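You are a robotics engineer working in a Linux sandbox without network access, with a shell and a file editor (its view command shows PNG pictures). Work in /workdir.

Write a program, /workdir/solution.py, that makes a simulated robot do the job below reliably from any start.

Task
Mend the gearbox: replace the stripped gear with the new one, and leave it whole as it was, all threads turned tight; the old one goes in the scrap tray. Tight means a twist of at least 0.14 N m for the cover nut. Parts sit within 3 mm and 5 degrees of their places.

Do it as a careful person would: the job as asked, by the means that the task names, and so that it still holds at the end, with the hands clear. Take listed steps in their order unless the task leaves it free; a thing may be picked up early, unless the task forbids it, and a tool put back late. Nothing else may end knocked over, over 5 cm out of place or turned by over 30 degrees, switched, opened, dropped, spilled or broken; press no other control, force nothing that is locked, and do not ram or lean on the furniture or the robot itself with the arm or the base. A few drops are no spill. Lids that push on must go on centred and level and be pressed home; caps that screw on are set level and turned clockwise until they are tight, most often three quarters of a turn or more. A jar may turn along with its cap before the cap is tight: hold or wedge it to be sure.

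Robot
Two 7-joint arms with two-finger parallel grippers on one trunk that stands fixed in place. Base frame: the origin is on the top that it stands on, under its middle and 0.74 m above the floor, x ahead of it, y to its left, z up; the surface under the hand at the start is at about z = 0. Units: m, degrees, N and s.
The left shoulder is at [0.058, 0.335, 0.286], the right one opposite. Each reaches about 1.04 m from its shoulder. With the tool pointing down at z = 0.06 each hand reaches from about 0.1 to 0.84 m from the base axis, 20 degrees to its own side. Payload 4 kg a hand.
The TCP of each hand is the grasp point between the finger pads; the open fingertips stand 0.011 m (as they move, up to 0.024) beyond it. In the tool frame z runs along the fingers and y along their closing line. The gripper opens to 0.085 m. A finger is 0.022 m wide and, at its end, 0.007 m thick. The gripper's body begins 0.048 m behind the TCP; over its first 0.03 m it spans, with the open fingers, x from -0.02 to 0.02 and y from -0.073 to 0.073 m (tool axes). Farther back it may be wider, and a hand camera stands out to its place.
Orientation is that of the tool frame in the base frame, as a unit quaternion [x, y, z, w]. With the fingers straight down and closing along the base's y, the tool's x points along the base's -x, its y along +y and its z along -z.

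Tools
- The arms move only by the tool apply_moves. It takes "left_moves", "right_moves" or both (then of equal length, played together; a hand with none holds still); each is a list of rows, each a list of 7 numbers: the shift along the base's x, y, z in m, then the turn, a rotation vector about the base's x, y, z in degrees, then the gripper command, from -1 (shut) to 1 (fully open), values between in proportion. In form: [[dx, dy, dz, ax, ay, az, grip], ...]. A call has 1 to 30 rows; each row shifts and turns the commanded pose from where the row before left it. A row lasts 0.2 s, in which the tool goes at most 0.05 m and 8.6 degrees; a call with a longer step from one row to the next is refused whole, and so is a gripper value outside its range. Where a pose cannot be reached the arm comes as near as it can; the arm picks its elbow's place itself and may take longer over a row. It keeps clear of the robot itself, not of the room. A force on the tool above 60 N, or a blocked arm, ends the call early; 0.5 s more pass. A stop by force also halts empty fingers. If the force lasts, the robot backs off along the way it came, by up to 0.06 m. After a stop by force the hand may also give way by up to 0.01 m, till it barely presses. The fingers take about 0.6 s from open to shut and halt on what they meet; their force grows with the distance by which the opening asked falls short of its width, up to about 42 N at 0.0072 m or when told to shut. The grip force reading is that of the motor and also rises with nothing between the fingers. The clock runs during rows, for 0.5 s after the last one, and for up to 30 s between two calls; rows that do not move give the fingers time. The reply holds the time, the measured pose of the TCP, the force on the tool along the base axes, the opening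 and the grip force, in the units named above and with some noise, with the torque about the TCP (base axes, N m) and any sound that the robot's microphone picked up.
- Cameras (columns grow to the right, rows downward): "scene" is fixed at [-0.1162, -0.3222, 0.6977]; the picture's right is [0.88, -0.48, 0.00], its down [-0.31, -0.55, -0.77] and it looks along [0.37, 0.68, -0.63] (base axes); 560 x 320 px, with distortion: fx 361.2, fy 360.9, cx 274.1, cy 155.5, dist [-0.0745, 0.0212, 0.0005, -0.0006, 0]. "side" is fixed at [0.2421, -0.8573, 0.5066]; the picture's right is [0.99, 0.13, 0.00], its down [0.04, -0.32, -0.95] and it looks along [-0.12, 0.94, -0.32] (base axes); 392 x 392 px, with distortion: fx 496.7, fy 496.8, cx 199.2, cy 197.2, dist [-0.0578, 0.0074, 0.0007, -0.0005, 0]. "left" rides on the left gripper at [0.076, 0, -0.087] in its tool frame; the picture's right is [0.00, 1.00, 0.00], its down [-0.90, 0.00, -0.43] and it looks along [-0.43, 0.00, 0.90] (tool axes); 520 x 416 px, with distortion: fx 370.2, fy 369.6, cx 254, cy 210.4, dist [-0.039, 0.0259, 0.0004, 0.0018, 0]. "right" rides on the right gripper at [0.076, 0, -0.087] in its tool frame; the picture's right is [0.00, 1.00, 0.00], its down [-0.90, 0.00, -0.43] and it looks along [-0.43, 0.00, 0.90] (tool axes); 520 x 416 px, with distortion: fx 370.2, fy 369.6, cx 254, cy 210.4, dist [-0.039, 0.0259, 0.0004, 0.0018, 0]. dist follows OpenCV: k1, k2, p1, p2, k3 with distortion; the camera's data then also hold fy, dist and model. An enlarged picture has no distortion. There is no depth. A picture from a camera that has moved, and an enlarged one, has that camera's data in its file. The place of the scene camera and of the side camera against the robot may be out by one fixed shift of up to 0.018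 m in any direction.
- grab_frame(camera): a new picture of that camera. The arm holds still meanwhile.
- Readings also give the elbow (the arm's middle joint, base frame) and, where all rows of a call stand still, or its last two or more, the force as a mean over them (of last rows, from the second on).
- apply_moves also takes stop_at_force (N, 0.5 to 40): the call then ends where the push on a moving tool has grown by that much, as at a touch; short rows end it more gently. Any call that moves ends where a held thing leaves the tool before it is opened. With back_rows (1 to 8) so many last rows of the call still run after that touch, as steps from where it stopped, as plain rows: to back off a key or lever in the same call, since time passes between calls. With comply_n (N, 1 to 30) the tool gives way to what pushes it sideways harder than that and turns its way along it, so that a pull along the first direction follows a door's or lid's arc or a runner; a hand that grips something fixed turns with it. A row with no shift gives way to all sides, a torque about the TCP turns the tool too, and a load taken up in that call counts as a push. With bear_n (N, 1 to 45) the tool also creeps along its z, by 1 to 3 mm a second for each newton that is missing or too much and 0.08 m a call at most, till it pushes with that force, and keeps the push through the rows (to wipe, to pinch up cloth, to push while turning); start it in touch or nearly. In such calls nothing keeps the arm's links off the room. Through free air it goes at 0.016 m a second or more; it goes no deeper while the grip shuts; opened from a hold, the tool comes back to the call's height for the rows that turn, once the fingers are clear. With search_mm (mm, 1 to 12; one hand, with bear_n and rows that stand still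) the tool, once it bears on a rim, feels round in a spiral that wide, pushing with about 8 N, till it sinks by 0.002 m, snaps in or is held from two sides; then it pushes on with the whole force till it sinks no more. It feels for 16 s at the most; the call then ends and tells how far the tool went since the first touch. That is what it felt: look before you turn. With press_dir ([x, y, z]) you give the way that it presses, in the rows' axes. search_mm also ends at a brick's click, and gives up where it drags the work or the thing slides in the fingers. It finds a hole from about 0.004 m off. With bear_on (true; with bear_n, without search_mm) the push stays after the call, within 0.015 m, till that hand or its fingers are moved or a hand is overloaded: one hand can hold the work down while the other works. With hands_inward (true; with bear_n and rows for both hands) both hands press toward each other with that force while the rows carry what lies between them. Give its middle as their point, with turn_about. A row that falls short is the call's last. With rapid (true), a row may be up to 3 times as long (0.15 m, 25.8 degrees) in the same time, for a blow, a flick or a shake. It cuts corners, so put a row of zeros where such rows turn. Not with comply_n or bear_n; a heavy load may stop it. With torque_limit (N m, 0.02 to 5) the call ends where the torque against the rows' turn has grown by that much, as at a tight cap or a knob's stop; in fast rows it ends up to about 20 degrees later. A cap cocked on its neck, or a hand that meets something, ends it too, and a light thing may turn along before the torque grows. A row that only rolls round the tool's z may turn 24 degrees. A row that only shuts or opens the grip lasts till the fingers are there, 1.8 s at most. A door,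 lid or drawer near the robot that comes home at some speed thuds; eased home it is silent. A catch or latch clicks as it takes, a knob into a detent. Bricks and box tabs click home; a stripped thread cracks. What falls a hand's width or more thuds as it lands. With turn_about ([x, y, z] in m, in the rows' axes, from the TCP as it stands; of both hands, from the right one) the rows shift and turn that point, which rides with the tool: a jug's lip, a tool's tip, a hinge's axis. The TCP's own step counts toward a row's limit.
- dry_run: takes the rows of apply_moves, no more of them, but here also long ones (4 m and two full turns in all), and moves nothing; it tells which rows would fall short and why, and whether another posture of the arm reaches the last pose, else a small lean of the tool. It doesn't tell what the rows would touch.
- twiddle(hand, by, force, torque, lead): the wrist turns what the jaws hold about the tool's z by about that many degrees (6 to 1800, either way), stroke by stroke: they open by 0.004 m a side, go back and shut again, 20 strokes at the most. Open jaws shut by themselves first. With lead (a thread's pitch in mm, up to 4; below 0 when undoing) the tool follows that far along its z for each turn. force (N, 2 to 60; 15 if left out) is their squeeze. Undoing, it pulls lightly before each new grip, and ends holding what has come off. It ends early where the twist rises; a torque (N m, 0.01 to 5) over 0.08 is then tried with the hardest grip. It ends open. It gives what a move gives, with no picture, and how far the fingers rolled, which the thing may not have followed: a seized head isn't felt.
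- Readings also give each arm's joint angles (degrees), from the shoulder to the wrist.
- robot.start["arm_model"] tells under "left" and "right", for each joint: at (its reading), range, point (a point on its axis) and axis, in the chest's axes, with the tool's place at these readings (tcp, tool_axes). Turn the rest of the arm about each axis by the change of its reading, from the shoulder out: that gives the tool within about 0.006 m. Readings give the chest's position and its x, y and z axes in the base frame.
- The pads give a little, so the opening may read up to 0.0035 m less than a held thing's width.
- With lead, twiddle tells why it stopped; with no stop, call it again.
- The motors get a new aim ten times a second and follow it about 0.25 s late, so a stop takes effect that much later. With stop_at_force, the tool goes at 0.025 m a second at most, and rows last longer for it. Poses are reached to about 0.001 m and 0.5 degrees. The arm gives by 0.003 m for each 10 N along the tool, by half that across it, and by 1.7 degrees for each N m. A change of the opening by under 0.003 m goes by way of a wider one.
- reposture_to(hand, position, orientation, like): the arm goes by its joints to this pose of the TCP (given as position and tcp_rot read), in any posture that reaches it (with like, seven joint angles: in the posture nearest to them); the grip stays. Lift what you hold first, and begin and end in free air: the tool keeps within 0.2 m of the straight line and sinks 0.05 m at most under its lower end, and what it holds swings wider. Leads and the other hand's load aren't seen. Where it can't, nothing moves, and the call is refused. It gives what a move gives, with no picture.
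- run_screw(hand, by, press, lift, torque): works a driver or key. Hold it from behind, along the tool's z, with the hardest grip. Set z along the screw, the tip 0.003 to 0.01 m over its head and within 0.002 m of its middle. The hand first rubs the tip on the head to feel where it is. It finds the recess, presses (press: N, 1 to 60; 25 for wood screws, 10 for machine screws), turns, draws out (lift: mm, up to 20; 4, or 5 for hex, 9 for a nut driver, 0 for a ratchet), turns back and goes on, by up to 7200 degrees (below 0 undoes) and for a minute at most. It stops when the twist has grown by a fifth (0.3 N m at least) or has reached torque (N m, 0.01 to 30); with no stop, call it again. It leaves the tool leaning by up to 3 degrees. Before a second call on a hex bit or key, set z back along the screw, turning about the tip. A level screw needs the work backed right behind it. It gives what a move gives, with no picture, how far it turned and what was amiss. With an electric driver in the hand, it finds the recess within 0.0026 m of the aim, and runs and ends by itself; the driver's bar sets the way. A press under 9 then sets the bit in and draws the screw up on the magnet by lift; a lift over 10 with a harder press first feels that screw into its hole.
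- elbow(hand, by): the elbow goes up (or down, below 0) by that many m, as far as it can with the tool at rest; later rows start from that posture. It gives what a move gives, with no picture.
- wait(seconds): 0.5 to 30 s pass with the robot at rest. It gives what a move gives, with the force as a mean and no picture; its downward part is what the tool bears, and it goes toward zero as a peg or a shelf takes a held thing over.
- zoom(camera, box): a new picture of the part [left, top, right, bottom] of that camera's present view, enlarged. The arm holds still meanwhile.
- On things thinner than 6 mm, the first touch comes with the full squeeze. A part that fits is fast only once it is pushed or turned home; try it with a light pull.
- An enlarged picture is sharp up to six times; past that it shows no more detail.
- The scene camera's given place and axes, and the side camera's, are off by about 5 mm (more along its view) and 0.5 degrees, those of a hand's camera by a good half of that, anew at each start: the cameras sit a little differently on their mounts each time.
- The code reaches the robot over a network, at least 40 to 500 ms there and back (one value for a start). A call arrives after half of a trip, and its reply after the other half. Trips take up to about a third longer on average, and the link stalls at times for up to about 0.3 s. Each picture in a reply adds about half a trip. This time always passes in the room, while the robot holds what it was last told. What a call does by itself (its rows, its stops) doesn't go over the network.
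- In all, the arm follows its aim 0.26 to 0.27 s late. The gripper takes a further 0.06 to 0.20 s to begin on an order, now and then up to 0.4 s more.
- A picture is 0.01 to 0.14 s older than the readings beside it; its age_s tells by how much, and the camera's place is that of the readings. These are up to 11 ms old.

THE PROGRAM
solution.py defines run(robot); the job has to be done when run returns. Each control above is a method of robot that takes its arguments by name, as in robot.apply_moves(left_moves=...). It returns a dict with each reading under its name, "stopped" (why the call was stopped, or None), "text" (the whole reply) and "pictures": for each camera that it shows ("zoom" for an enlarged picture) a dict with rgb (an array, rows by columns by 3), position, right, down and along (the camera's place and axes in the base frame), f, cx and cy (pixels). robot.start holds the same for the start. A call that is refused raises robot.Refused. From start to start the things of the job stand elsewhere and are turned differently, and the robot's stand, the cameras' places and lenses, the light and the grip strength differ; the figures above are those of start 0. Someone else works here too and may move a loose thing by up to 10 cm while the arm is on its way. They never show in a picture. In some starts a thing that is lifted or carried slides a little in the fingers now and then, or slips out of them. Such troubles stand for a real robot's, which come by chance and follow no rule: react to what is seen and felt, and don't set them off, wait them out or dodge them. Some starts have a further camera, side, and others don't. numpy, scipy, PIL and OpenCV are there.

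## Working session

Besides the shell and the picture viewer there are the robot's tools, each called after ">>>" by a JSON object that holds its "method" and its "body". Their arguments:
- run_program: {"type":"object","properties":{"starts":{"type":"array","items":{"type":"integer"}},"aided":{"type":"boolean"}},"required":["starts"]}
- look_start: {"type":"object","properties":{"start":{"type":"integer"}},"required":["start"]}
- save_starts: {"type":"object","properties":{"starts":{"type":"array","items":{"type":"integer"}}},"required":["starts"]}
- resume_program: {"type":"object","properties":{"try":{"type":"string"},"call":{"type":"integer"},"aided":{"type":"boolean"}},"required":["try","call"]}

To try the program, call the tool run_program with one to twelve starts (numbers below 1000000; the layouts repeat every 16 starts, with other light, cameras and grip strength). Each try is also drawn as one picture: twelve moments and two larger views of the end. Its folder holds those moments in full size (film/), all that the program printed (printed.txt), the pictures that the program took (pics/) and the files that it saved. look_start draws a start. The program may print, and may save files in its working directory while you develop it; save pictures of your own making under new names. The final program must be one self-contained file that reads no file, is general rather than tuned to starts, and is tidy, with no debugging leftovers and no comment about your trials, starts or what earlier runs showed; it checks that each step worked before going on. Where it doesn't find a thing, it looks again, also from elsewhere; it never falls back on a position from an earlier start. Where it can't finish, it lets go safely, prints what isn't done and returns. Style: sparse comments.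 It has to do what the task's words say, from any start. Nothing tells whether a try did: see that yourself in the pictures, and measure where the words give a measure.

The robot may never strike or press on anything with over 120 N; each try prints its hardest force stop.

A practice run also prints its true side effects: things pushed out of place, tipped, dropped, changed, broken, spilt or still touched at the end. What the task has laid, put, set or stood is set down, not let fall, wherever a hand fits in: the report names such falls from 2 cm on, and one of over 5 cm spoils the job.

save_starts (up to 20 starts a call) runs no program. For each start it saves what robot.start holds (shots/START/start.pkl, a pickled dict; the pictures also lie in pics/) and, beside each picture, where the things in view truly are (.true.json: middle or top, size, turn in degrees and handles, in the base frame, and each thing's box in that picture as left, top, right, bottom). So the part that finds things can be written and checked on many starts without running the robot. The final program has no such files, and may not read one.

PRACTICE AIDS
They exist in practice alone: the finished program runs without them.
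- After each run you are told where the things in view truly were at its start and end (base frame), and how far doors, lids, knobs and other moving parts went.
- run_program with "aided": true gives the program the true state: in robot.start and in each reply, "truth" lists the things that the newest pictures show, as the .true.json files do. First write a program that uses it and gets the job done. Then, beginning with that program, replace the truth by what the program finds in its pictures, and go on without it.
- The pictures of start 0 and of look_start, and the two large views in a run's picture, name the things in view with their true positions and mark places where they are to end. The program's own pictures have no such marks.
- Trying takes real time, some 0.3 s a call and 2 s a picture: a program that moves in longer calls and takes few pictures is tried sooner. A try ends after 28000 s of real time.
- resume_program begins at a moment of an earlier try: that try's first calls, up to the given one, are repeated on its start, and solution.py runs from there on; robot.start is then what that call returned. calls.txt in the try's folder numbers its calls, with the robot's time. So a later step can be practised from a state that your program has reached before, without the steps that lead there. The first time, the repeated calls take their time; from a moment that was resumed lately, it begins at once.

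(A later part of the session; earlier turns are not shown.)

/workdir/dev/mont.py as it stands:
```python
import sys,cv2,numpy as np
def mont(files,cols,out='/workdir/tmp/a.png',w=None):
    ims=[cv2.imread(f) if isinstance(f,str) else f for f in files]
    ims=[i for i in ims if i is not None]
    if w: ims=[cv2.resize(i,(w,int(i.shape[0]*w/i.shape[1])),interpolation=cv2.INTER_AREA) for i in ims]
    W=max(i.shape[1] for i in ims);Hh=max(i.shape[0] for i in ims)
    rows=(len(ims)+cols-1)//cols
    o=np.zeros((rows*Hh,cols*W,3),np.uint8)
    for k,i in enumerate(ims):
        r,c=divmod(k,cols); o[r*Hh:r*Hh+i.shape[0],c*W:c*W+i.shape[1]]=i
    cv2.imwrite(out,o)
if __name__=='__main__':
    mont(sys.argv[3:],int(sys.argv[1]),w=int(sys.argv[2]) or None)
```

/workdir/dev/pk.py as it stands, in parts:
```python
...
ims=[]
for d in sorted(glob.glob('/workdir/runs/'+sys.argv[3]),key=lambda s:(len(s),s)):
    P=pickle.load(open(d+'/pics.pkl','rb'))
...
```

```bash
cd /workdir; sed -n 1,40p runs/028_start1/log.txt | cut -c1-330; cat dev/e21.py; cat dev/e20.py
```

```text
1 rep t3.8 [373.2 47.4 305.8] y0.0 l0.0 F[-0.6, 1.0, 0.3] M[0.01, 0.05, 0.0] w84.9 g0  new g[239, 323, 24] y78 t0 spind[160, 173, 57] y-90 t0 cover[160, 190, 58] y-90 t0 nut[160, 228, 69] y-90 t0 strip[160, 197, 46] y-90 t0 gearb[390, 182, 133] y-89 t0 gear [170, 335, 9] y-90 t0 forme[213, -192, 20] y-88 t0 
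2 rep t6.8 [373.2 47.5 305.8] y0.0 l0.0 F[0.3, 0.2, 0.3] M[-0.04, 0.01, 0.0] w84.9 g0  narro[65, 985, 9] y-90 t0 
3 rep t9.8 [373.2 47.4 305.8] y0.0 l0.0 F[0.4, 0.7, 0.7] M[0.01, 0.01, 0.01] w84.9 g0  
4 app1 t11.2 [373.3 47.4 305.8] y0.0 l0.0 F[1.1, 0.0, 0.2] M[0.01, 0.02, 0.02] w27.6 g0  
5 app23 t17.6 [159.1 227.3 118.8] y-150.0 l0.1 F[0.2, 0.6, 0.3] M[0.0, 0.01, 0.0] w27.6 g0  tray[11, 180, 13] y171 t0 cheek[125, -192, 9] y-90 t0 
# press 0.012
6 app1 t18.9 [158.9 227.0 118.9] y-150.0 l0.0 F[-0.1, 0.1, 0.2] M[0.04, -0.02, 0.03] w11.7 g0  
7 app1 t19.9 [159.3 226.7 100.4] y-150.0 l-0.1 F[-0.4, -1.0, 1.7] M[0.05, 0.02, 0.02] w11.7 g0  
8 app1 t20.9 [159.9 228.0 102.0] y-150.0 l0.0 F[0.1, 0.6, -0.2] M[0.01, -0.01, -0.01] w11.7 g0  
9 app14 t24.4 [159.0 229.7 99.6] y-149.9 l0.4 F[-1.7, 2.5, 43.4] M[-0.15, -0.03, -0.08] w13.4 g3 bear=45,comp=1.5 
10 app14 t28.0 [159.7 230.4 99.6] y-163.8 l-0.1 F[2.1, 3.6, 43.3] M[-0.02, 0.01, 0.17] w13.4 g3 bear=45,comp=1.5 nut[160, 228, 69] y-101 t0 
11 app14 t31.6 [160.4 230.5 99.8] y-177.7 l-0.3 F[1.2, 4.7, 43.9] M[0.02, -0.08, 0.2] w13.6 g2 bear=45,comp=1.5 nut[160, 228, 69] y-102 t0 
12 app3 t33.1 [160.4 228.3 100.5] y-178.0 l-0.4 F[0.3, 0.0, 0.9] M[-0.02, -0.01, -0.02] w11.5 g0  stopped in row 3 (right hand): the held thing left the tool; the commanded pose is now the measured one
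13 app1 t34.3 [160.5 228.4 100.3] y-178.0 l-0.4 F[-0.6, 0.2, 0.2] M[-0.04, 0.01, 0.01] w27.6 g0  
# press 0.012
14 app1 t35.6 [160.5 228.5 100.5] y-178.0 l-0.4 F[-0.6, -0.4, 0.5] M[0.03, -0.04, -0.03] w11.8 g0  
15 app4 t37.1 [159.1 227.8 101.9] y-149.9 l-0.1 F[-0.7, 0.4, 0.2] M[-0.01, -0.02, -0.03] w11.8 g0  
16 app1 t38.3 [160.6 228.2 102.0] y-150.1 l-0.1 F[0.6, 0.2, -0.1] M[-0.02, 0.03, -0.01] w11.8 g0  
17 app14 t41.9 [159.5 229.2 99.9] y-150.1 l0.1 F[-0.6, 1.3, 43.8] M[-0.08, 0.0, -0.13] w12.9 g2 bear=45,comp=1.5 
18 app14 t45.5 [160.3 229.9 99.8] y-163.8 l-0.0 F[0.5, 2.9, 46.3] M[-0.07, -0.06, 0.18] w13.2 g3 bear=45,comp=1.5 nut[160, 228, 69] y-103 t0 
19 app14 t49.1 [160.9 229.8 99.9] y-177.8 l-0.6 F[1.9, 2.7, 45.9] M[-0.1, -0.11, 0.27] w13.6 g3 bear=45,comp=1.5 nut[160, 227, 69] y-104 t0 
20 app3 t50.6 [160.3 228.1 100.7] y-178.3 l-0.6 F[-0.7, 0.4, 0.9] M[0.01, 0.04, 0.0] w11.8 g0  nut[160, 228, 69] y-104 t0 stopped in row 3 (right hand): the held thing left the tool; the commanded pose is now the measured one
21 app1 t51.8 [160.8 227.7 100.4] y-178.3 l-0.6 F[-0.1, -0.5, -0.2] M[-0.02, -0.06, -0.02] w28.0 g0  
# press 0.012
22 app1 t53.0 [160.8 227.7 100.8] y-178.3 l-0.6 F[-0.6, 0.3, 0.8] M[0.01, -0.02, 0.03] w12.0 g0  
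23 app4 t54.7 [160.7 227.5 101.5] y-150.0 l0.2 F[0.3, -0.6, 0.2] M[0.0, 0.02, 0.0] w12.0 g0  
24 app1 t55.7 [159.4 228.2 101.9] y-150.1 l0.2 F[-0.1, 0.0, 0.2] M[-0.02, -0.03, -0.03] w12.0 g0  
25 app14 t59.9 [158.7 224.6 65.2] y-149.8 l-0.4 F[0.8, 8.4, 3.9] M[-0.05, 0.02, 0.02] w82.9 g0 bear=45,comp=1.5 spind[160, 172, 57] y-90 t0 strip[160, 197, 46] y-90 t1 
26 app14 t63.5 [162.0 226.6 45.9] y-161.3 l-2.0 F[1.9, 2.9, 44.3] M[-0.39, 0.26, 1.42] w89.8 g0 bear=45,comp=1.5 strip[160, 197, 46] y-87 t2 
27 app14 t67.0 [165.8 226.3 45.3] y-172.4 l-5.5 F[6.0, 5.5, 44.5] M[-0.2, 0.23, 2.59] w89.9 g0 bear=45,comp=1.5 spind[159, 173, 57] y-90 t3 strip[160, 197, 47] y-82 t2 
28 app3 t68.4 [167.7 225.5 47.4] y-176.4 l-5.6 F[12.6, 23.3, 4.6] M[-0.23, 0.35, 0.57] w87.9 g0  spind[158, 173, 57] y-91 t4 cover[159, 190, 58] y-92 t0 nut[160, 227, 69] y-105 t0 strip[159, 197, 47] y-89 t3 
29 app1 t75.4 [169.3 222.0 53.2] y-176.7 l-5.3 F[-0.3, -10.3, 9.0] M[0.02, -0.11, 0.05] w65.7 g8  spind[159, 172, 57] y-91 t3 nut[160, 228, 69] y-105 t0 strip[159, 197, 46] y-95 t1 
# press 0.012
30 app1 t81.2 [169.3 222.0 53.1] y-176.7 l-5.3 F[0.2, -11.4, 9.5] M[0.01, -0.12, 0.1] w65.7 g7  
31 app5 t83.0 [151.0 222.7 92.5] y-151.0 l0.0 F[-0.4, 15.4, -6.3] M[0.31, 0.04, 0.1] w20.2 g15  spind[159, 173, 57] y-91 t2 cover[159, 190, 58] y-91 t0 nut[160, 227, 69] y-102 t0 strip[160, 197, 46] y-92 t0 
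32 app2 t84.1 [151.0 222.8 93.3] y-150.7 l-0.9 F[-7.7, 9.8, -13.6] M[0.09, 0.28, 0.11] w20.2 g22  
33 app1 t85.2 [151.4 223.1 97.1] y-150.7 l-1.8 F[-14.6, 5.0, -15.2] M[0.06, 0.47, 0.02] w20.2 g22  
34 app1 t86.2 [151.9 223.4 97.8] y-150.5 l-2.5 F[-21.9, 0.1, -17.1] M[-0.06, 0.61, -0.05] w20.2 g21  nut[160, 228, 69] y-101 t0 
35 app1 t87.2 [171.8 226.6 110.7] y-151.3 l-0.3 F[0.8, -0.6, -0.3] M[0.02, 0.0, 0.0] w11.7 g0  stopped in row 1 (right hand): the held thing left the tool; the commanded pose is now the measured one
36 app14 t90.9 [170.4 230.2 98.3] y-151.0 l-1.8 F[0.8, 1.2, 44.5] M[0.1, 0.28, 0.0] w16.7 g12 bear=45,comp=1.5 
def run(robot):
    j=Job(robot); a=j.arm; a.left_away(np.array([0.16,0.23])); a.grip(0.028)
    a.follow([[0.25,0.05,0.33,0,0],[0.19,0.12,0.2,0,0],[0.19,0.12,0.2,-150,0],[0.16,0.228,0.12,-150,0]])
    A=TR.truth['new gear']['centre'][1]>0.3
    Q=np.array([0.16,0.228,0.076+0.0243+0.002,-150,0])
    for w in (0.012,0.012,0.012,0.012):
        note('press',w); a.grip(w); a.follow([Q]); a.settle(Q)
        a.play([a.row()]*14,bear_n=45,comply_n=1.5)
        for k in range(2):
            if A: a.play([a.row(roll=-1)]*14,bear_n=45,comply_n=1.5)
            else: a.play([a.row(roll=-1)]*14,bear_n=45)
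        a.shift([0,0,0.025]); a.grip(0.028)
def run(robot):
    j=Job(robot); a=j.arm; a.left_away(np.array([0.16,0.23])); a.grip(0.028)
    a.follow([[0.25,0.05,0.33,0,0],[0.19,0.12,0.2,0,0],[0.19,0.12,0.2,-150,0],[0.16,0.228,0.12,-150,0]])
    P=np.array([0.16,0.228,0.0885,-150,0]); out=[]
    a.follow([P]); a.settle(P); a.grip(0)
    def rd(tag):
        m=[a.reply['right_moment'][2]]
        for k in range(5): m.append(robot._r.dry_run(right_moves=[[0,0,0,0,0,0,-1]]).get('right_moment',[0,0,9])[2]) if k==0 and not out else None
        r=robot._r.grab_frame(camera='side') if not out else None
        if r: print([k for k in r], m)
        out.append((tag,a.reply['time_s'],a.pose[3],TR.truth['nut']['yaw'],m[0]))
    for cyc in range(2):
        for k in range(30): a.play([a.row(roll=-0.5)]*2); rd('cw')
        for k in range(4): a.reply=robot.wait(seconds=0.5); rd('wait')
        for k in range(34): a.play([a.row(roll=0.5)]*2); rd('ccw')
    pickle.dump(out,open('out.pkl','wb'))
    a.grip(0.028); a.shift([0,0,0.03])
```

```bash
cd /workdir; cat > dev/pv.py <<'EOF'
import sys, pickle, glob, cv2, numpy as np
def load(run):
    out=[]
    with open(f'/workdir/runs/{run}/pics.pkl','rb') as f:
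        while True:
            try: p=pickle.load(f)
            except Exception: break
            out.append(p)
    return out
def rgb(p): return cv2.imdecode(p['png'],cv2.IMREAD_COLOR)
def sheet(ims, cols, w, path='/workdir/tmp/a.png', labels=None):
    h=int(w*0.8); rows=(len(ims)+cols-1)//cols
    S=np.zeros((rows*h,cols*w,3),np.uint8)
    for i,im in enumerate(ims):
        if im.ndim==2: im=np.dstack([im]*3)
        s=min(w/im.shape[1],h/im.shape[0]); im=cv2.resize(im,None,fx=s,fy=s,interpolation=cv2.INTER_AREA)[:h,:w]
        im=np.ascontiguousarray(im)
        if labels: cv2.putText(im,str(labels[i]),(3,13),0,0.42,(255,255,0),1)
        S[i//cols*h:i//cols*h+im.shape[0], i%cols*w:i%cols*w+im.shape[1]]=im
    cv2.imwrite(path,S[...,::-1])
if __name__=='__main__':
    cols,w=int(sys.argv[1]),int(sys.argv[2]); ims=[];lab=[]
    for d in sorted(glob.glob('/workdir/runs/'+sys.argv[3])):
        run=d.split('/')[-1]
        for p in load(run):
            if len(sys.argv)==4 or any(a==str(p['n']) or (not a.isdigit() and p['tag'].startswith(a)) for a in sys.argv[4:]):
                ims.append(rgb(p)); lab.append(f"{run[4:].replace('start','s')} {p['n']} {p['tag']}")
    sheet(ims,cols,w,labels=lab); print(len(ims))
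EOF
python3 - <<'EOF'
import sys; sys.path.insert(0,'/workdir/dev')
from pv import *
P=load('020_start1')
print([(p['n'],p['tag'],rgb(p).shape[:2]) for p in P])
print({k:(v if k not in('png','truth') else None) for k,v in P[3].items()})
print({k:(v if k not in('png','truth') else None) for k,v in P[0].items()})
EOF
python3 dev/pv.py 4 400 020_start1 survey box held
```

```text
[(6, 'survey', (416, 520)), (8, 'survey', (416, 520)), (10, 'survey', (416, 520)), (12, 'box', (417, 520)), (14, 'box', (417, 520)), (16, 'box', (417, 520)), (18, 'box', (417, 520)), (79, 'held nut', (417, 520)), (84, 'held nut', (417, 520)), (85, 'over nut', (416, 520)), (92, 'wide nut', (416, 520)), (93, 'look nut', (417, 520)), (98, 'wide cover', (416, 520)), (99, 'look cover', (417, 520)), (106, 'held cover', (417, 520)), (111, 'held cover', (417, 520)), (112, 'over cover', (416, 520)), (121, 'wide cover', (416, 520)), (122, 'look cover', (417, 520)), (127, 'wide spindle', (416, 520)), (128, 'look spindle', (417, 520)), (135, 'held spindle', (417, 520)), (139, 'held spindle', (417, 520)), (140, 'over spindle', (416, 520)), (150, 'wide spindle', (416, 520)), (151, 'look spindle', (417, 520)), (155, 'wide stripped gear', (416, 520)), (156, 'look stripped gear', (417, 520)), (162, 'held stripped gear', (417, 520)), (167, 'held stripped gear', (417, 520)), (168, 'over stripped gear', (416, 520)), (177, 'wide stripped gear', (416, 520)), (178, 'look stripped gear', (417, 520)), (184, 'wide new gear', (416, 520)), (185, 'look new gear', (417, 520)), (189, 'held new gear', (417, 520)), (194, 'held new gear', (417, 520)), (195, 'over new gear', (416, 520)), (205, 'wide new gear', (416, 520)), (206, 'look new gear', (417, 520)), (210, 'wide spindle', (416, 520)), (211, 'look spindle', (417, 520)), (216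, 'held spindle', (417, 520)), (220, 'held spindle', (417, 520)), (221, 'over spindle', (416, 520)), (231, 'wide spindle', (416, 520)), (232, 'look spindle', (417, 520)), (236, 'wide cover', (416, 520)), (237, 'look cover', (417, 520)), (243, 'held cover', (417, 520)), (247, 'held cover', (417, 520)), (248, 'over cover', (416, 520)), (263, 'wide cover', (416, 520)), (264, 'look cover', (417, 520)), (268, 'wide nut', (416, 520)), (269, 'look nut', (417, 520)), (274, 'held nut', (417, 520)), (278, 'held nut', (417, 520)), (279, 'over nut', (416, 520)), (355, 'nut tight', (416, 520)), (365, 'final', (417, 520)), (367, 'final', (417, 520))]
{'position': array([0.1645, 0.1118, 0.2164]), 'right': array([-1.    , -0.0032, -0.0049]), 'down': array([-0.005 ,  0.9034,  0.4289]), 'along': array([ 0.003 ,  0.4289, -0.9034]), 'f': 653.9, 'cx': 240.9, 'cy': 203.1, 'age_s': 0.109, 'png': None, 'n': 12, 'tag': 'box', 'cam': 'right', 'truth': None, 'tcp': [0.1652, 0.1898, 0.1297], 'quat': [0.708, -0.706, 0.003, 0.001], 'w': 0.0849}
{'position': array([0.2836, 0.0186, 0.375 ]), 'right': array([-0.0018, -1.    , -0.    ]), 'down': array([-0.9529,  0.0017,  0.3033]), 'along': array([-3.033e-01,  5.000e-04, -9.529e-01]), 'f': 370.2, 'cx': 254.0, 'cy': 210.4, 'fy': 369.6, 'dist': array([-0.039 ,  0.0259,  0.0004,  0.0018,  0.    ]), 'model': 'radial', 'age_s': 0.085, 'png': None, 'n': 6, 'tag': 'survey', 'cam': 'right', 'truth': None, 'tcp': [0.2207, 0.02, 0.2791], 'quat': [0.998, -0.001, 0.067, -0.002], 'w': 0.0849}
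23
```

View /workdir/tmp/a.png

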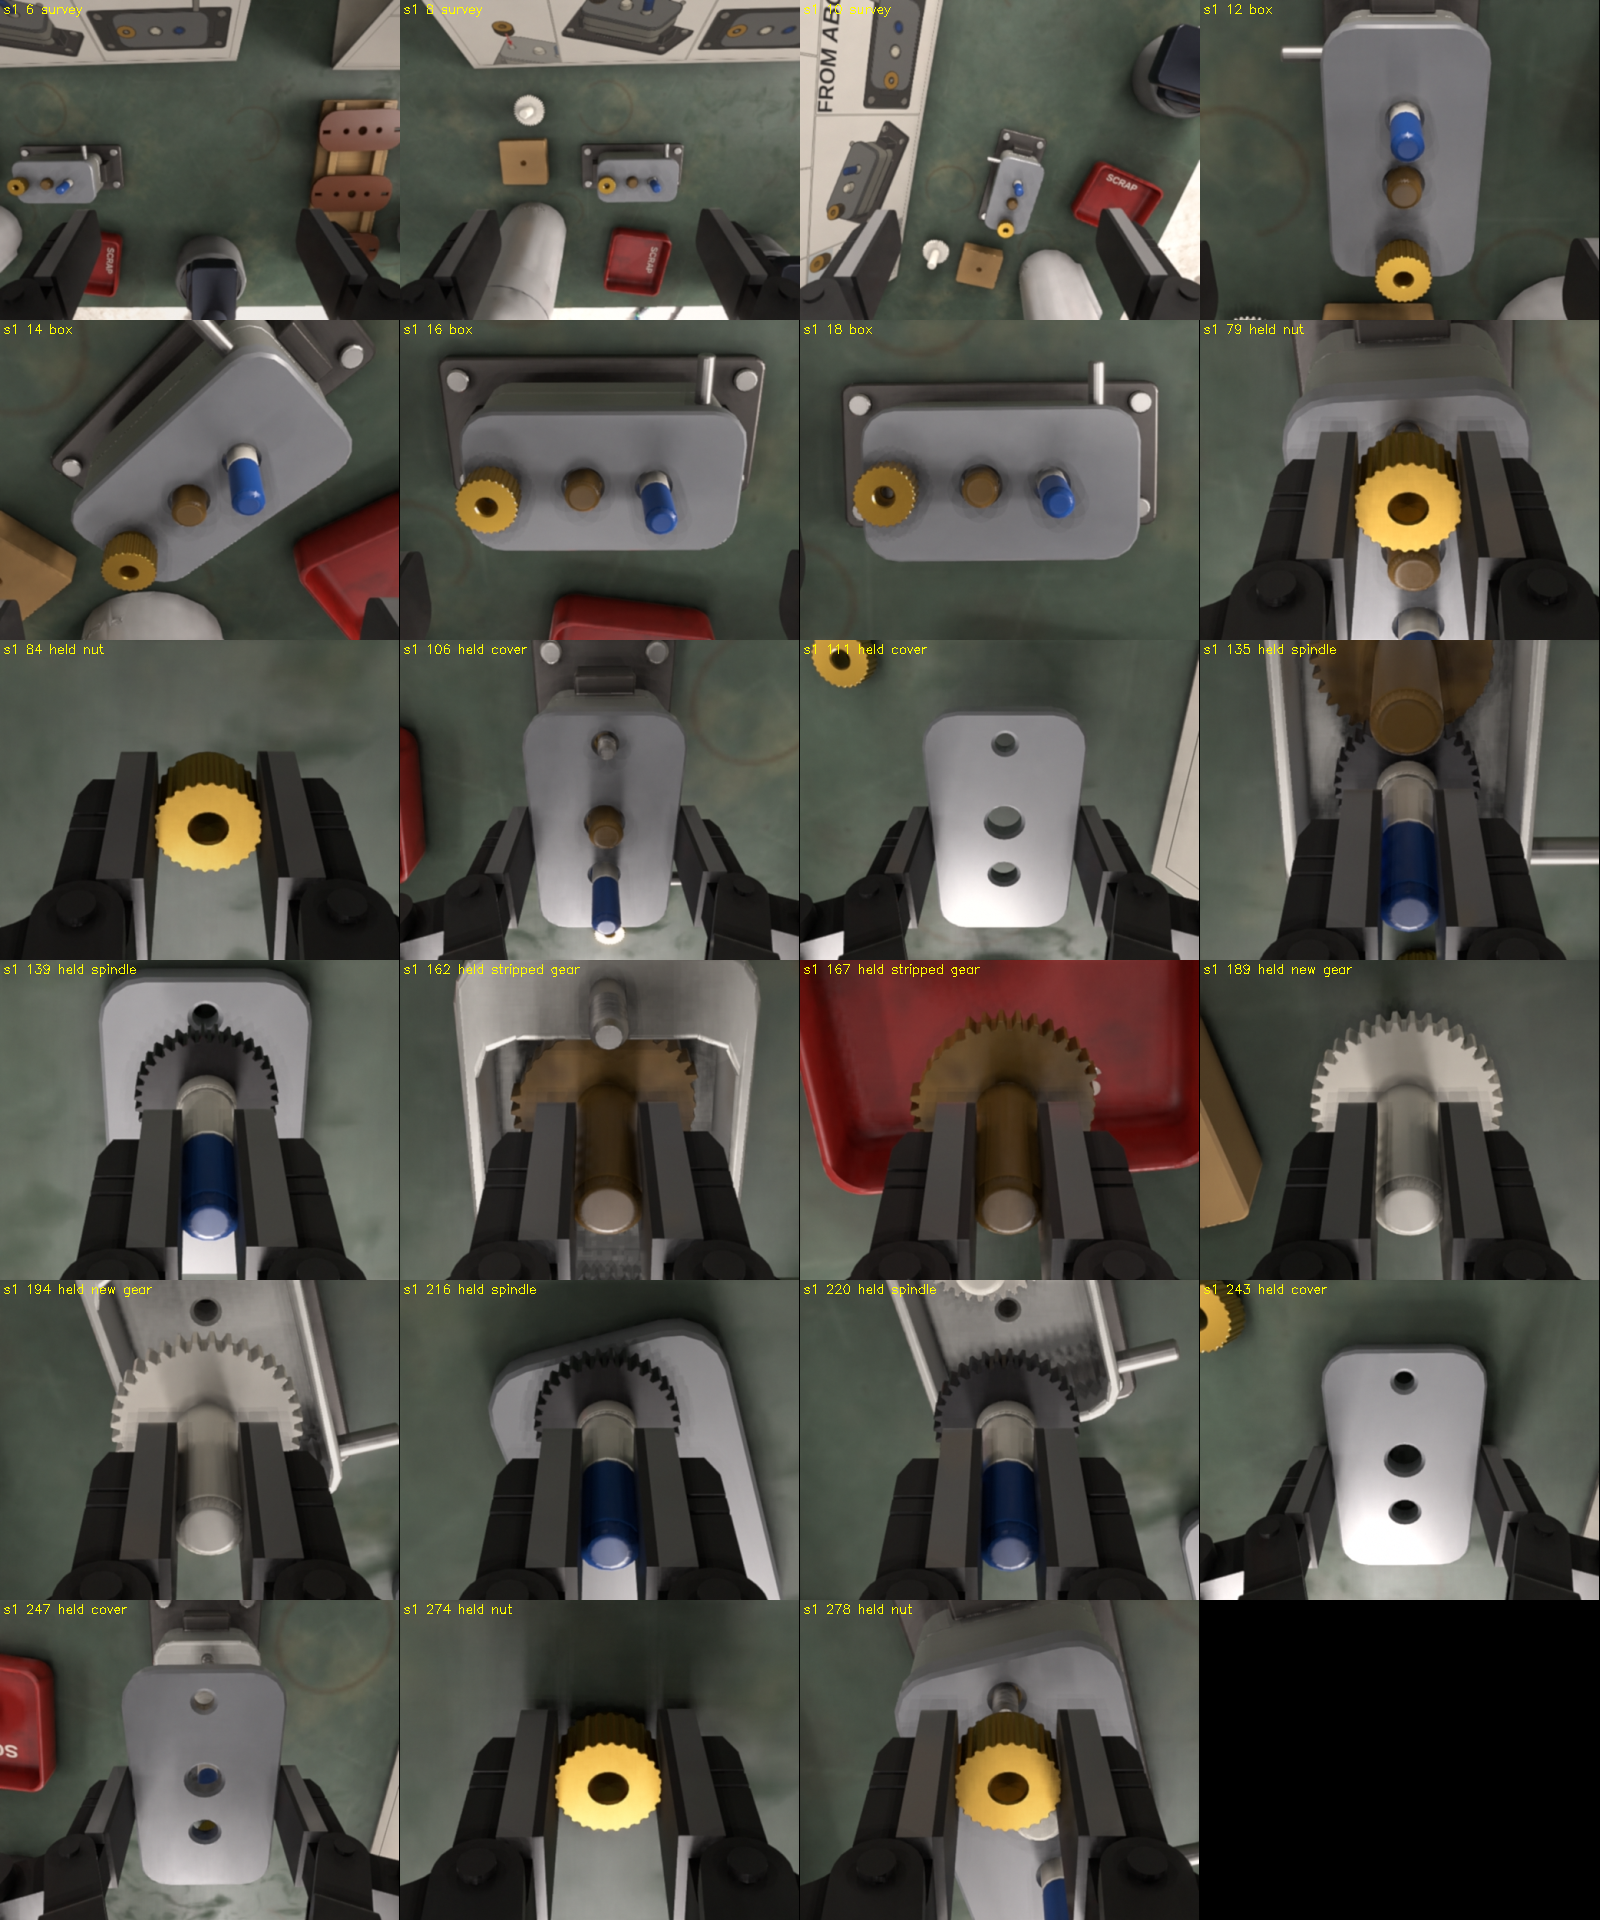

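```bash
cd /workdir; sed -n '/== bring nut \[0.16/,$p' runs/020_start1/log.txt | cut -c1-200 | head -100; cat runs/020_start1/calls.txt | tail -3 | cut -c1-200
```

```text
# == bring nut [0.1646, 0.0763, 0.0]
82 dry ok
83 app10 t180.2 [164.0 76.4 56.8] y-90.0 l-0.2 F[-0.2, -0.2, 0.4] Mz0.00 w20.3 g21  nut[164, 76, 38] y56 t0 right joints allow a turn about the tool's z of: [230.0, -220.0]
84 pic held nut
85 pic over nut
86 app6 t183.1 [165.4 76.5 30.5] y-90.0 l0.2 F[0.7, 0.1, -0.2] Mz0.02 w20.3 g22 stop=4 nut[166, 77, 12] y56 t0 right joints allow a turn about the tool's z of: [230.0, -220.0]
87 app1 t184.1 [165.5 76.6 31.8] y-90.0 l-0.2 F[0.1, 0.2, 0.6] Mz-0.03 w20.3 g21  nut[165, 77, 13] y56 t0 right joints allow a turn about the tool's z of: [230.0, -220.0]
88 app1 t185.1 [164.3 76.3 31.3] y-90.0 l0.0 F[-0.1, 0.4, -0.9] Mz0.01 w20.3 g22  nut[164, 76, 12] y56 t1 right joints allow a turn about the tool's z of: [230.0, -220.0]
89 app5 t187.0 [164.0 76.6 26.1] y-90.0 l0.1 F[-0.9, -0.4, 1.1] Mz-0.01 w20.3 g22 stop=3 nut[164, 77, 7] y56 t0 right joints allow a turn about the tool's z of: [230.0, -220.0] | stopped in row 5 (rig
# short -0.1987
90 app1 t188.2 [164.1 76.6 26.0] y-90.0 l0.0 F[-0.5, -0.1, -1.2] Mz0.00 w27.8 g0  right joints allow a turn about the tool's z of: [230.0, -220.0]
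91 app3 t189.6 [163.8 76.3 49.7] y-90.0 l0.1 F[0.7, 0.0, 0.3] Mz0.02 w27.8 g0  right joints allow a turn about the tool's z of: [230.0, -220.0]
92 pic wide nut
93 pic look nut
# released nut [-0.5714, 0.7288, 0.0] 0.0 -34.0
# == pick cover
94 app1 t191.9 [163.7 76.3 49.7] y-90.0 l0.1 F[-0.2, -0.3, 1.7] Mz0.00 w66.0 g0  right joints allow a turn about the tool's z of: [230.0, -220.0]
95 dry ok
96 app7 t194.7 [161.4 189.7 103.6] y-90.0 l0.2 F[0.1, -0.1, 0.6] Mz0.04 w66.0 g0  right joints allow a turn about the tool's z of: [210.0, -210.0]
97 app1 t195.6 [159.8 189.6 101.5] y-90.0 l-0.2 F[-0.3, 0.2, -0.6] Mz0.00 w66.0 g0  right joints allow a turn about the tool's z of: [210.0, -210.0]
98 pic wide cover
99 pic look cover
100 app6 t198.7 [158.3 190.3 75.0] y-90.0 l0.2 F[-0.4, -0.2, 0.1] Mz0.00 w66.0 g0 stop=4 right joints allow a turn about the tool's z of: [210.0, -210.0]
101 app1 t199.8 [160.6 189.6 75.5] y-90.0 l-0.2 F[0.3, 0.7, 0.2] Mz-0.01 w66.0 g0  right joints allow a turn about the tool's z of: [210.0, -210.0]
102 app1 t200.8 [159.8 189.9 74.2] y-90.0 l0.2 F[0.4, -0.3, 0.1] Mz0.01 w66.0 g0  right joints allow a turn about the tool's z of: [210.0, -210.0]
103 app1 t201.8 [160.7 190.5 75.9] y-90.0 l-0.2 F[-0.3, 0.4, 0.1] Mz-0.03 w66.0 g0  right joints allow a turn about the tool's z of: [210.0, -210.0]
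104 app1 t202.9 [159.2 190.2 74.5] y-89.8 l0.2 F[-0.7, 0.0, -0.7] Mz0.01 w66.0 g0  right joints allow a turn about the tool's z of: [210.0, -210.0]
105 app1 t204.6 [159.3 190.3 74.5] y-90.0 l0.2 F[0.7, -0.4, 0.0] Mz0.02 w54.0 g21  spind[160, 173, 57] y-91 t0 cover[159, 190, 58] y-90 t0 right joints allow a turn about the tool's z of: [210.0, -210
106 pic held cover
107 app10 t207.8 [159.7 190.6 112.5] y-90.0 l0.2 F[-1.1, -0.7, -1.0] Mz0.02 w54.0 g22 stop=10 cover[160, 190, 96] y-90 t0 right joints allow a turn about the tool's z of: [210.0, -210.0]
108 dry ok
# == bring cover [0.2229, 0.0173, 0.0]
109 dry ok
110 app11 t213.2 [222.4 16.4 49.4] y-90.0 l0.3 F[-0.1, 0.7, 0.1] Mz-0.01 w54.0 g22  cover[222, 16, 33] y-90 t1 coil [384, -360, 133] y-90 t0 right joints allow a turn about the tool's z of: [250.0, -2
111 pic held cover
112 pic over cover
113 app5 t215.9 [223.6 18.4 25.5] y-90.0 l0.2 F[0.7, 1.0, -0.5] Mz0.03 w54.0 g22 stop=4 cover[224, 18, 9] y-90 t1 right joints allow a turn about the tool's z of: [260.0, -220.0]
114 app1 t216.9 [222.8 17.4 26.9] y-90.0 l0.0 F[-0.6, -0.1, -0.6] Mz0.02 w54.0 g22  cover[223, 17, 10] y-90 t0 right joints allow a turn about the tool's z of: [260.0, -220.0]
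115 app1 t218.0 [222.4 18.0 24.6] y-89.8 l0.4 F[-0.6, 0.5, -0.5] Mz-0.01 w54.0 g22  cover[223, 18, 8] y-90 t0 right joints allow a turn about the tool's z of: [260.0, -220.0]
116 app1 t219.0 [222.7 18.0 25.5] y-90.0 l0.2 F[-0.2, 0.1, -0.3] Mz0.01 w54.0 g22  cover[222, 18, 9] y-90 t1 right joints allow a turn about the tool's z of: [260.0, -220.0]
117 app1 t220.0 [223.5 17.3 26.3] y-90.0 l0.3 F[-0.5, -0.5, -0.1] Mz0.02 w54.0 g22  cover[223, 17, 10] y-90 t1 right joints allow a turn about the tool's z of: [260.0, -220.0]
118 app5 t221.8 [222.8 17.1 20.8] y-90.0 l0.4 F[0.7, 0.1, 0.6] Mz-0.02 w54.0 g22 stop=3 cover[223, 17, 4] y-90 t0 right joints allow a turn about the tool's z of: [260.0, -220.0] | stopped in row 5 (r
# short 0.2966
119 app1 t223.3 [222.9 17.1 20.7] y-90.0 l0.4 F[-1.0, 0.2, 0.4] Mz0.00 w66.5 g0  right joints allow a turn about the tool's z of: [260.0, -220.0]
120 app2 t224.5 [223.2 16.7 39.5] y-90.0 l0.4 F[0.1, -0.6, 0.1] Mz-0.01 w66.5 g0  right joints allow a turn about the tool's z of: [260.0, -220.0]
121 pic wide cover
122 pic look cover
# released cover [0.1429, -0.2881, 0.0] 0.0 -0.0005
# == pick spindle
123 app1 t226.7 [223.0 16.7 39.0] y-90.0 l0.4 F[0.0, -0.4, -0.2] Mz-0.02 w21.2 g0  right joints allow a turn about the tool's z of: [260.0, -220.0]
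124 rep t228.4 [223.1 16.7 39.0] y-90.0 l0.4 F[0.3, 0.0, 0.7] Mz-0.01 w21.2 g0  
125 dry ok
126 app10 t231.8 [160.0 173.4 122.0] y-90.2 l-0.1 F[-0.8, 0.5, -0.1] Mz-0.01 w21.2 g0  right joints allow a turn about the tool's z of: [210.0, -210.0]
127 pic wide spindle
128 pic look spindle
129 app7 t234.9 [160.3 173.2 89.9] y-90.2 l-0.0 F[0.0, -0.8, -0.6] Mz0.00 w21.2 g0 stop=4 right joints allow a turn about the tool's z of: [210.0, -210.0]
130 app1 t235.9 [160.5 173.2 89.2] y-90.2 l-0.0 F[-0.6, 0.7, 0.4] Mz-0.01 w21.2 g0  right joints allow a turn about the tool's z of: [210.0, -210.0]
131 app1 t237.0 [159.7 172.1 88.3] y-89.6 l0.1 F[0.0, -0.7, 0.8] Mz0.05 w21.2 g0  right joints allow a turn about the tool's z of: [210.0, -210.0]
132 app1 t238.0 [160.4 173.5 89.3] y-90.2 l-0.0 F[0.7, -0.5, 0.0] Mz0.00 w21.2 g0  right joints allow a turn about the tool's z of: [210.0, -210.0]
133 app1 t239.0 [160.3 173.3 89.2] y-90.2 l-0.0 F[0.2, -0.8, -1.2] Mz-0.02 w21.2 g0  right joints allow a turn about the tool's z of: [210.0, -210.0]
134 app1 t240.2 [160.1 172.6 88.9] y-90.2 l-0.1 F[0.1, -0.5, 0.5] Mz-0.01 w10.0 g22  right joints allow a turn about the tool's z of: [210.0, -210.0]
135 pic held spindle
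136 app9 t243.3 [160.2 173.0 124.6] y-90.2 l-0.0 F[-0.1, 0.1, -0.7] Mz0.00 w10.0 g22 stop=10 spind[160, 173, 93] y-103 t0 right joints allow a turn about the tool's z of: [210.0, -210.0]
# == bring spindle [0.223, 0.055, 0.001]
137 dry ok
138 app8 t246.3 [222.6 54.2 90.1] y-90.0 l-0.2 F[0.8, 0.1, -1.0] Mz0.01 w9.7 g22  spind[223, 54, 56] y-102 t0 right joints allow a turn about the tool's z of: [240.0, -220.0]
139 pic held spindle
# SLID spindle [-0.5068, 0.4, 2.2009] tilt 0.0
140 pic over spindle
141 app4 t248.9 [223.0 55.0 75.2] y-90.0 l-0.2 F[-0.3, -0.4, 0.3] Mz0.04 w9.7 g21 stop=4 spind[223, 55, 41] y-102 t0 right joints allow a turn about the tool's z of: [240.0, -220.0]
142 app1 t249.9 [223.2 55.5 75.1] y-90.0 l-0.2 F[-0.1, 0.5, 0.0] Mz0.00 w9.7 g21  spind[223, 56, 41] y-102 t0 right joints allow a turn about the tool's z of: [240.0, -220.0]
143 app1 t250.9 [223.2 55.4 75.1] y-90.0 l-0.2 F[0.8, 0.6, -0.4] Mz0.03 w9.7 g22  spind[223, 55, 41] y-102 t0 right joints allow a turn about the tool's z of: [240.0, -220.0]
144 app1 t251.9 [223.2 55.4 75.1] y-90.0 l-0.2 F[0.8, -0.2, -0.7] Mz0.00 w9.7 g21  right joints allow a turn about the tool's z of: [240.0, -220.0]
145 app1 t253.0 [222.6 54.4 74.1] y-90.0 l0.5 F[0.5, 0.0, 0.1] Mz0.03 w9.7 g22  spind[223, 55, 40] y-102 t0 right joints allow a turn about the tool's z of: [240.0, -220.0]
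146 app7 t255.2 [221.9 55.0 64.7] y-90.0 l0.3 F[-0.6, -0.5, -0.2] Mz0.01 w9.7 g22 stop=3 spind[222, 56, 31] y-102 t0 cover[223, 18, 4] y-90 t0 right joints allow a turn about the tool's z of: [250.0, 
147 app12 t258.4 [222.4 55.0 64.7] y-90.0 l0.4 F[-1.5, -0.3, 4.2] Mz-0.04 w9.7 g22 bear=5,comp=1.5 spind[223, 56, 31] y-102 t0 right joints allow a turn about the tool's z of: [250.0, -220.0]
# short 0.1017
148 app1 t260.2 [222.3 54.8 64.6] y-90.0 l0.3 F[0.0, -0.2, 0.1] Mz0.02 w20.6 g0  right joints allow a turn about the tool's z of: [250.0, -220.0]
149 app4 t261.8 [223.4 53.8 96.1] y-90.0 l0.3 F[0.1, -0.5, 0.4] Mz-0.01 w20.6 g0  right joints allow a turn about the tool's z of: [240.0, -220.0]
150 pic wide spindle
151 pic look spindle
# released spindle [0.0, 1.0, 0.5] 0.0 -12.0
# == pick stripped gear
152 app1 t264.2 [223.2 53.9 95.8] y-90.0 l0.3 F[-0.1, -0.6, 1.0] Mz0.05 w21.5 g0  right joints allow a turn about the tool's z of: [240.0, -220.0]
153 dry ok
154 app8 t267.2 [160.4 198.1 106.3] y-90.0 l0.1 F[0.0, -0.3, 0.0] Mz0.01 w21.5 g0  right joints allow a turn about the tool's z of: [210.0, -210.0]
155 pic wide stripped gear
156 pic look stripped gear
157 app1 t269.1 [159.9 196.6 106.5] y-90.0 l0.1 F[-0.1, -0.1, 0.5] Mz-0.01 w21.5 g0  right joints allow a turn about the tool's z of: [210.0, -210.0]
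158 app7 t271.4 [159.4 197.3 76.1] y-90.0 l-0.2 F[0.7, 1.2, -1.1] Mz-0.01 w21.5 g0 stop=4 right joints allow a turn about the tool's z of: [210.0, -210.0]
159 app1 t272.4 [159.5 197.5 76.6] y-90.0 l-0.3 F[0.3, 0.4, -0.1] Mz0.01 w21.5 g0  right joints allow a turn about the tool's z of: [210.0, -210.0]
160 app1 t273.4 [160.1 197.0 76.3] y-90.0 l0.2 F[-0.4, 0.3, -0.2] Mz0.02 w21.5 g0  right joints allow a turn about the tool's z of: [210.0, -210.0]
161 app1 t274.6 [159.9 197.0 76.4] y-90.0 l0.2 F[-0.1, -0.4, -0.3] Mz-0.01 w12.2 g22  strip[160, 197, 46] y-91 t1 right joints allow a turn about the tool's z of: [210.0, -210.0]
162 pic held stripped gear
163 app9 t277.7 [160.6 196.1 112.9] y-90.0 l0.1 F[-1.5, -0.6, -0.2] Mz0.04 w12.2 g22 stop=10 strip[161, 196, 83] y-91 t0 right joints allow a turn about the tool's z of: [210.0, -210.0]
# == bring stripped gear [0.011, 0.18, 0.004]
164 rep t280.4 [161.0 196.1 113.0] y-90.0 l0.1 F[-0.5, -0.1, 0.2] Mz-0.01 w12.2 g22  
165 dry ok
166 app15 t284.9 [9.8 178.2 91.5] y-104.8 l0.5 F[-0.9, -0.5, 0.3] Mz0.01 w12.2 g22  strip[10, 178, 61] y-105 t1 right joints allow a turn about the tool's z of: [170.0, -250.0]
167 pic held stripped gear
365 654.5 s zoom
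366 657.9 s apply_moves
367 658.2 s zoom
```

```bash
cd /workdir; sed -n '/== tighten/,$p' runs/020_start1/log.txt | sed 's/right joints allow.*\]//' | cut -c1-140 | grep -v '^[0-9]* app1 ' | tail -42; python3 dev/pv.py 4 400 020_start1 look over final 'nut tight'
```

```text
# == tighten
287 dry ok
288 dry ok
# span [-285, -75]
289 app3 t442.5 [160.3 226.8 91.5] y-93.0 l0.3 F[1.0, -0.2, -0.4] Mz0.00 w27.7 g0  nut[160, 228, 75] y45 t0 
293 app24 t451.9 [159.8 226.8 93.7] y-285.0 l0.0 F[-0.5, -0.7, 3.6] Mz0.00 w19.7 g22 bear=4,comp=2 nut[160, 228, 74] y-147 t0 
294 app10 t456.8 [160.6 227.4 91.1] y-92.9 l0.0 F[1.0, 0.6, 0.6] Mz-0.01 w28.0 g0  
297 app24 t464.9 [160.0 227.7 92.8] y-284.9 l-0.0 F[2.3, -0.3, 3.9] Mz0.02 w20.0 g21 bear=4,comp=2 nut[160, 228, 74] y21 t0 
298 app10 t469.5 [159.7 227.9 91.3] y-93.0 l0.2 F[-1.3, 0.7, 0.1] Mz-0.02 w28.2 g0  
302 app11 t477.0 [159.9 227.1 92.7] y-285.0 l0.0 F[-0.5, -2.7, 1.2] Mz0.01 w20.0 g22  nut[160, 228, 73] y-170 t0 
303 app10 t480.9 [160.3 227.5 92.6] y-92.4 l-0.2 F[-0.2, -0.1, 0.2] Mz0.00 w28.2 g0  nut[160, 227, 73] y-170 t0 
305 app11 t486.3 [159.8 227.5 91.7] y-285.4 l-0.2 F[0.4, -3.0, 0.0] Mz-0.01 w20.1 g22  nut[160, 228, 73] y-2 t0 
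306 app11 t490.6 [160.6 227.8 92.5] y-92.3 l-0.1 F[0.0, -0.5, 0.0] Mz-0.02 w27.9 g0  
309 app11 t496.9 [159.6 226.7 91.1] y-285.5 l-0.2 F[-0.3, -5.1, -0.3] Mz-0.01 w19.9 g22  nut[160, 228, 72] y166 t0 
310 app11 t501.9 [159.7 227.5 90.9] y-92.4 l-0.2 F[-0.4, -0.4, 0.3] Mz0.01 w27.7 g0  nut[160, 227, 72] y166 t0 
315 app11 t510.1 [159.6 226.7 91.3] y-285.5 l-0.0 F[-1.3, -7.6, 3.3] Mz0.04 w19.8 g22  nut[160, 228, 72] y-27 t0 
316 app11 t515.0 [160.1 228.8 91.3] y-92.3 l-0.1 F[0.4, 1.2, -0.8] Mz0.01 w28.1 g0  nut[160, 228, 72] y-28 t0 
320 app11 t522.1 [159.8 226.6 90.4] y-285.7 l0.4 F[0.4, -5.2, 0.9] Mz0.01 w19.8 g22  nut[160, 228, 71] y140 t0 
321 app11 t527.1 [160.0 228.4 90.2] y-92.3 l0.3 F[0.1, -0.3, -0.5] Mz-0.03 w28.0 g0  nut[160, 228, 71] y139 t0 
324 app11 t533.2 [159.9 227.8 89.9] y-285.3 l-0.2 F[-0.1, -1.0, 0.2] Mz0.02 w20.2 g22  nut[160, 227, 71] y-52 t0 
325 app11 t537.4 [159.9 228.1 90.1] y-92.8 l-0.1 F[-0.3, 0.2, 0.5] Mz0.01 w27.8 g0  nut[160, 228, 71] y-52 t0 
327 app11 t542.6 [160.0 227.3 89.5] y-285.2 l0.1 F[0.5, -3.6, 0.4] Mz0.01 w20.1 g22  nut[160, 228, 70] y116 t0 
328 app11 t547.2 [159.2 228.2 89.2] y-92.3 l-0.0 F[-0.1, 0.2, -0.1] Mz0.02 w28.0 g0  nut[160, 228, 70] y115 t0 
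331 app11 t553.4 [159.8 227.1 88.9] y-285.4 l0.1 F[0.7, -2.5, 0.9] Mz-0.01 w20.2 g22  nut[160, 228, 70] y-76 t0 
332 app11 t557.6 [161.5 227.3 89.1] y-93.0 l-0.1 F[0.8, -0.1, -0.1] Mz0.03 w27.8 g0  
335 app27 t566.0 [160.3 228.2 87.8] y-285.1 l0.0 F[3.1, -1.8, -0.5] Mz-0.02 w20.1 g22  nut[160, 228, 69] y91 t0 
336 app11 t570.5 [159.0 228.7 89.4] y-92.8 l-0.2 F[0.3, -0.4, -0.3] Mz-0.04 w28.0 g0  
339 app27 t579.0 [160.2 228.7 88.5] y-285.0 l0.1 F[2.4, -0.6, 0.0] Mz-0.03 w19.8 g22  nut[160, 228, 69] y32 t0 
340 app10 t583.5 [160.7 228.1 88.3] y-92.9 l0.2 F[-0.4, -1.0, 0.6] Mz-0.02 w28.0 g0  
342 app27 t590.9 [159.7 227.0 86.9] y-285.0 l0.1 F[0.2, -2.6, -0.3] Mz0.02 w19.9 g22  nut[160, 228, 69] y31 t0 
343 app10 t595.5 [159.8 227.8 89.4] y-92.8 l0.3 F[-1.0, -0.5, -0.3] Mz0.01 w28.1 g0  
349 app27 t607.1 [160.0 226.5 86.7] y-285.2 l0.1 F[-1.1, -1.7, 0.0] Mz0.01 w20.0 g22  nut[160, 228, 69] y30 t0 
351 app8 t611.0 [160.4 228.8 88.1] y-225.0 l-0.1 F[0.3, -0.8, -0.7] Mz0.00 w28.2 g0  
355 pic nut tight
356 twi t629.2 [160.5 227.5 87.0] y-223.9 l0.0 F[0.3, 0.4, -0.6] Mz0.02 w30.7 g0 by=60,forc=40,torq=0.15 nut[160, 228, 69] y29 t0 fingers ro
360 twi t648.2 [160.4 227.5 87.8] y-223.3 l-0.1 F[-0.7, -1.1, 0.6] Mz-0.02 w31.0 g0 by=60,forc=40,torq=0.2 nut[160, 228, 69] y28 t0 fingers 
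363 app3 t652.2 [160.2 228.5 119.8] y-225.1 l-0.1 F[0.9, 0.5, 0.9] Mz-0.01 w27.7 g0  
364 app6 t654.2 [164.1 189.3 129.9] y-269.8 l-0.0 F[0.3, 0.6, 1.2] Mz0.02 w27.7 g0  
365 pic final
366 app12 t657.9 [165.1 190.6 149.5] y-180.0 l19.8 F[-0.1, 0.0, -0.4] Mz0.01 w27.7 g0  
367 pic final
25
```

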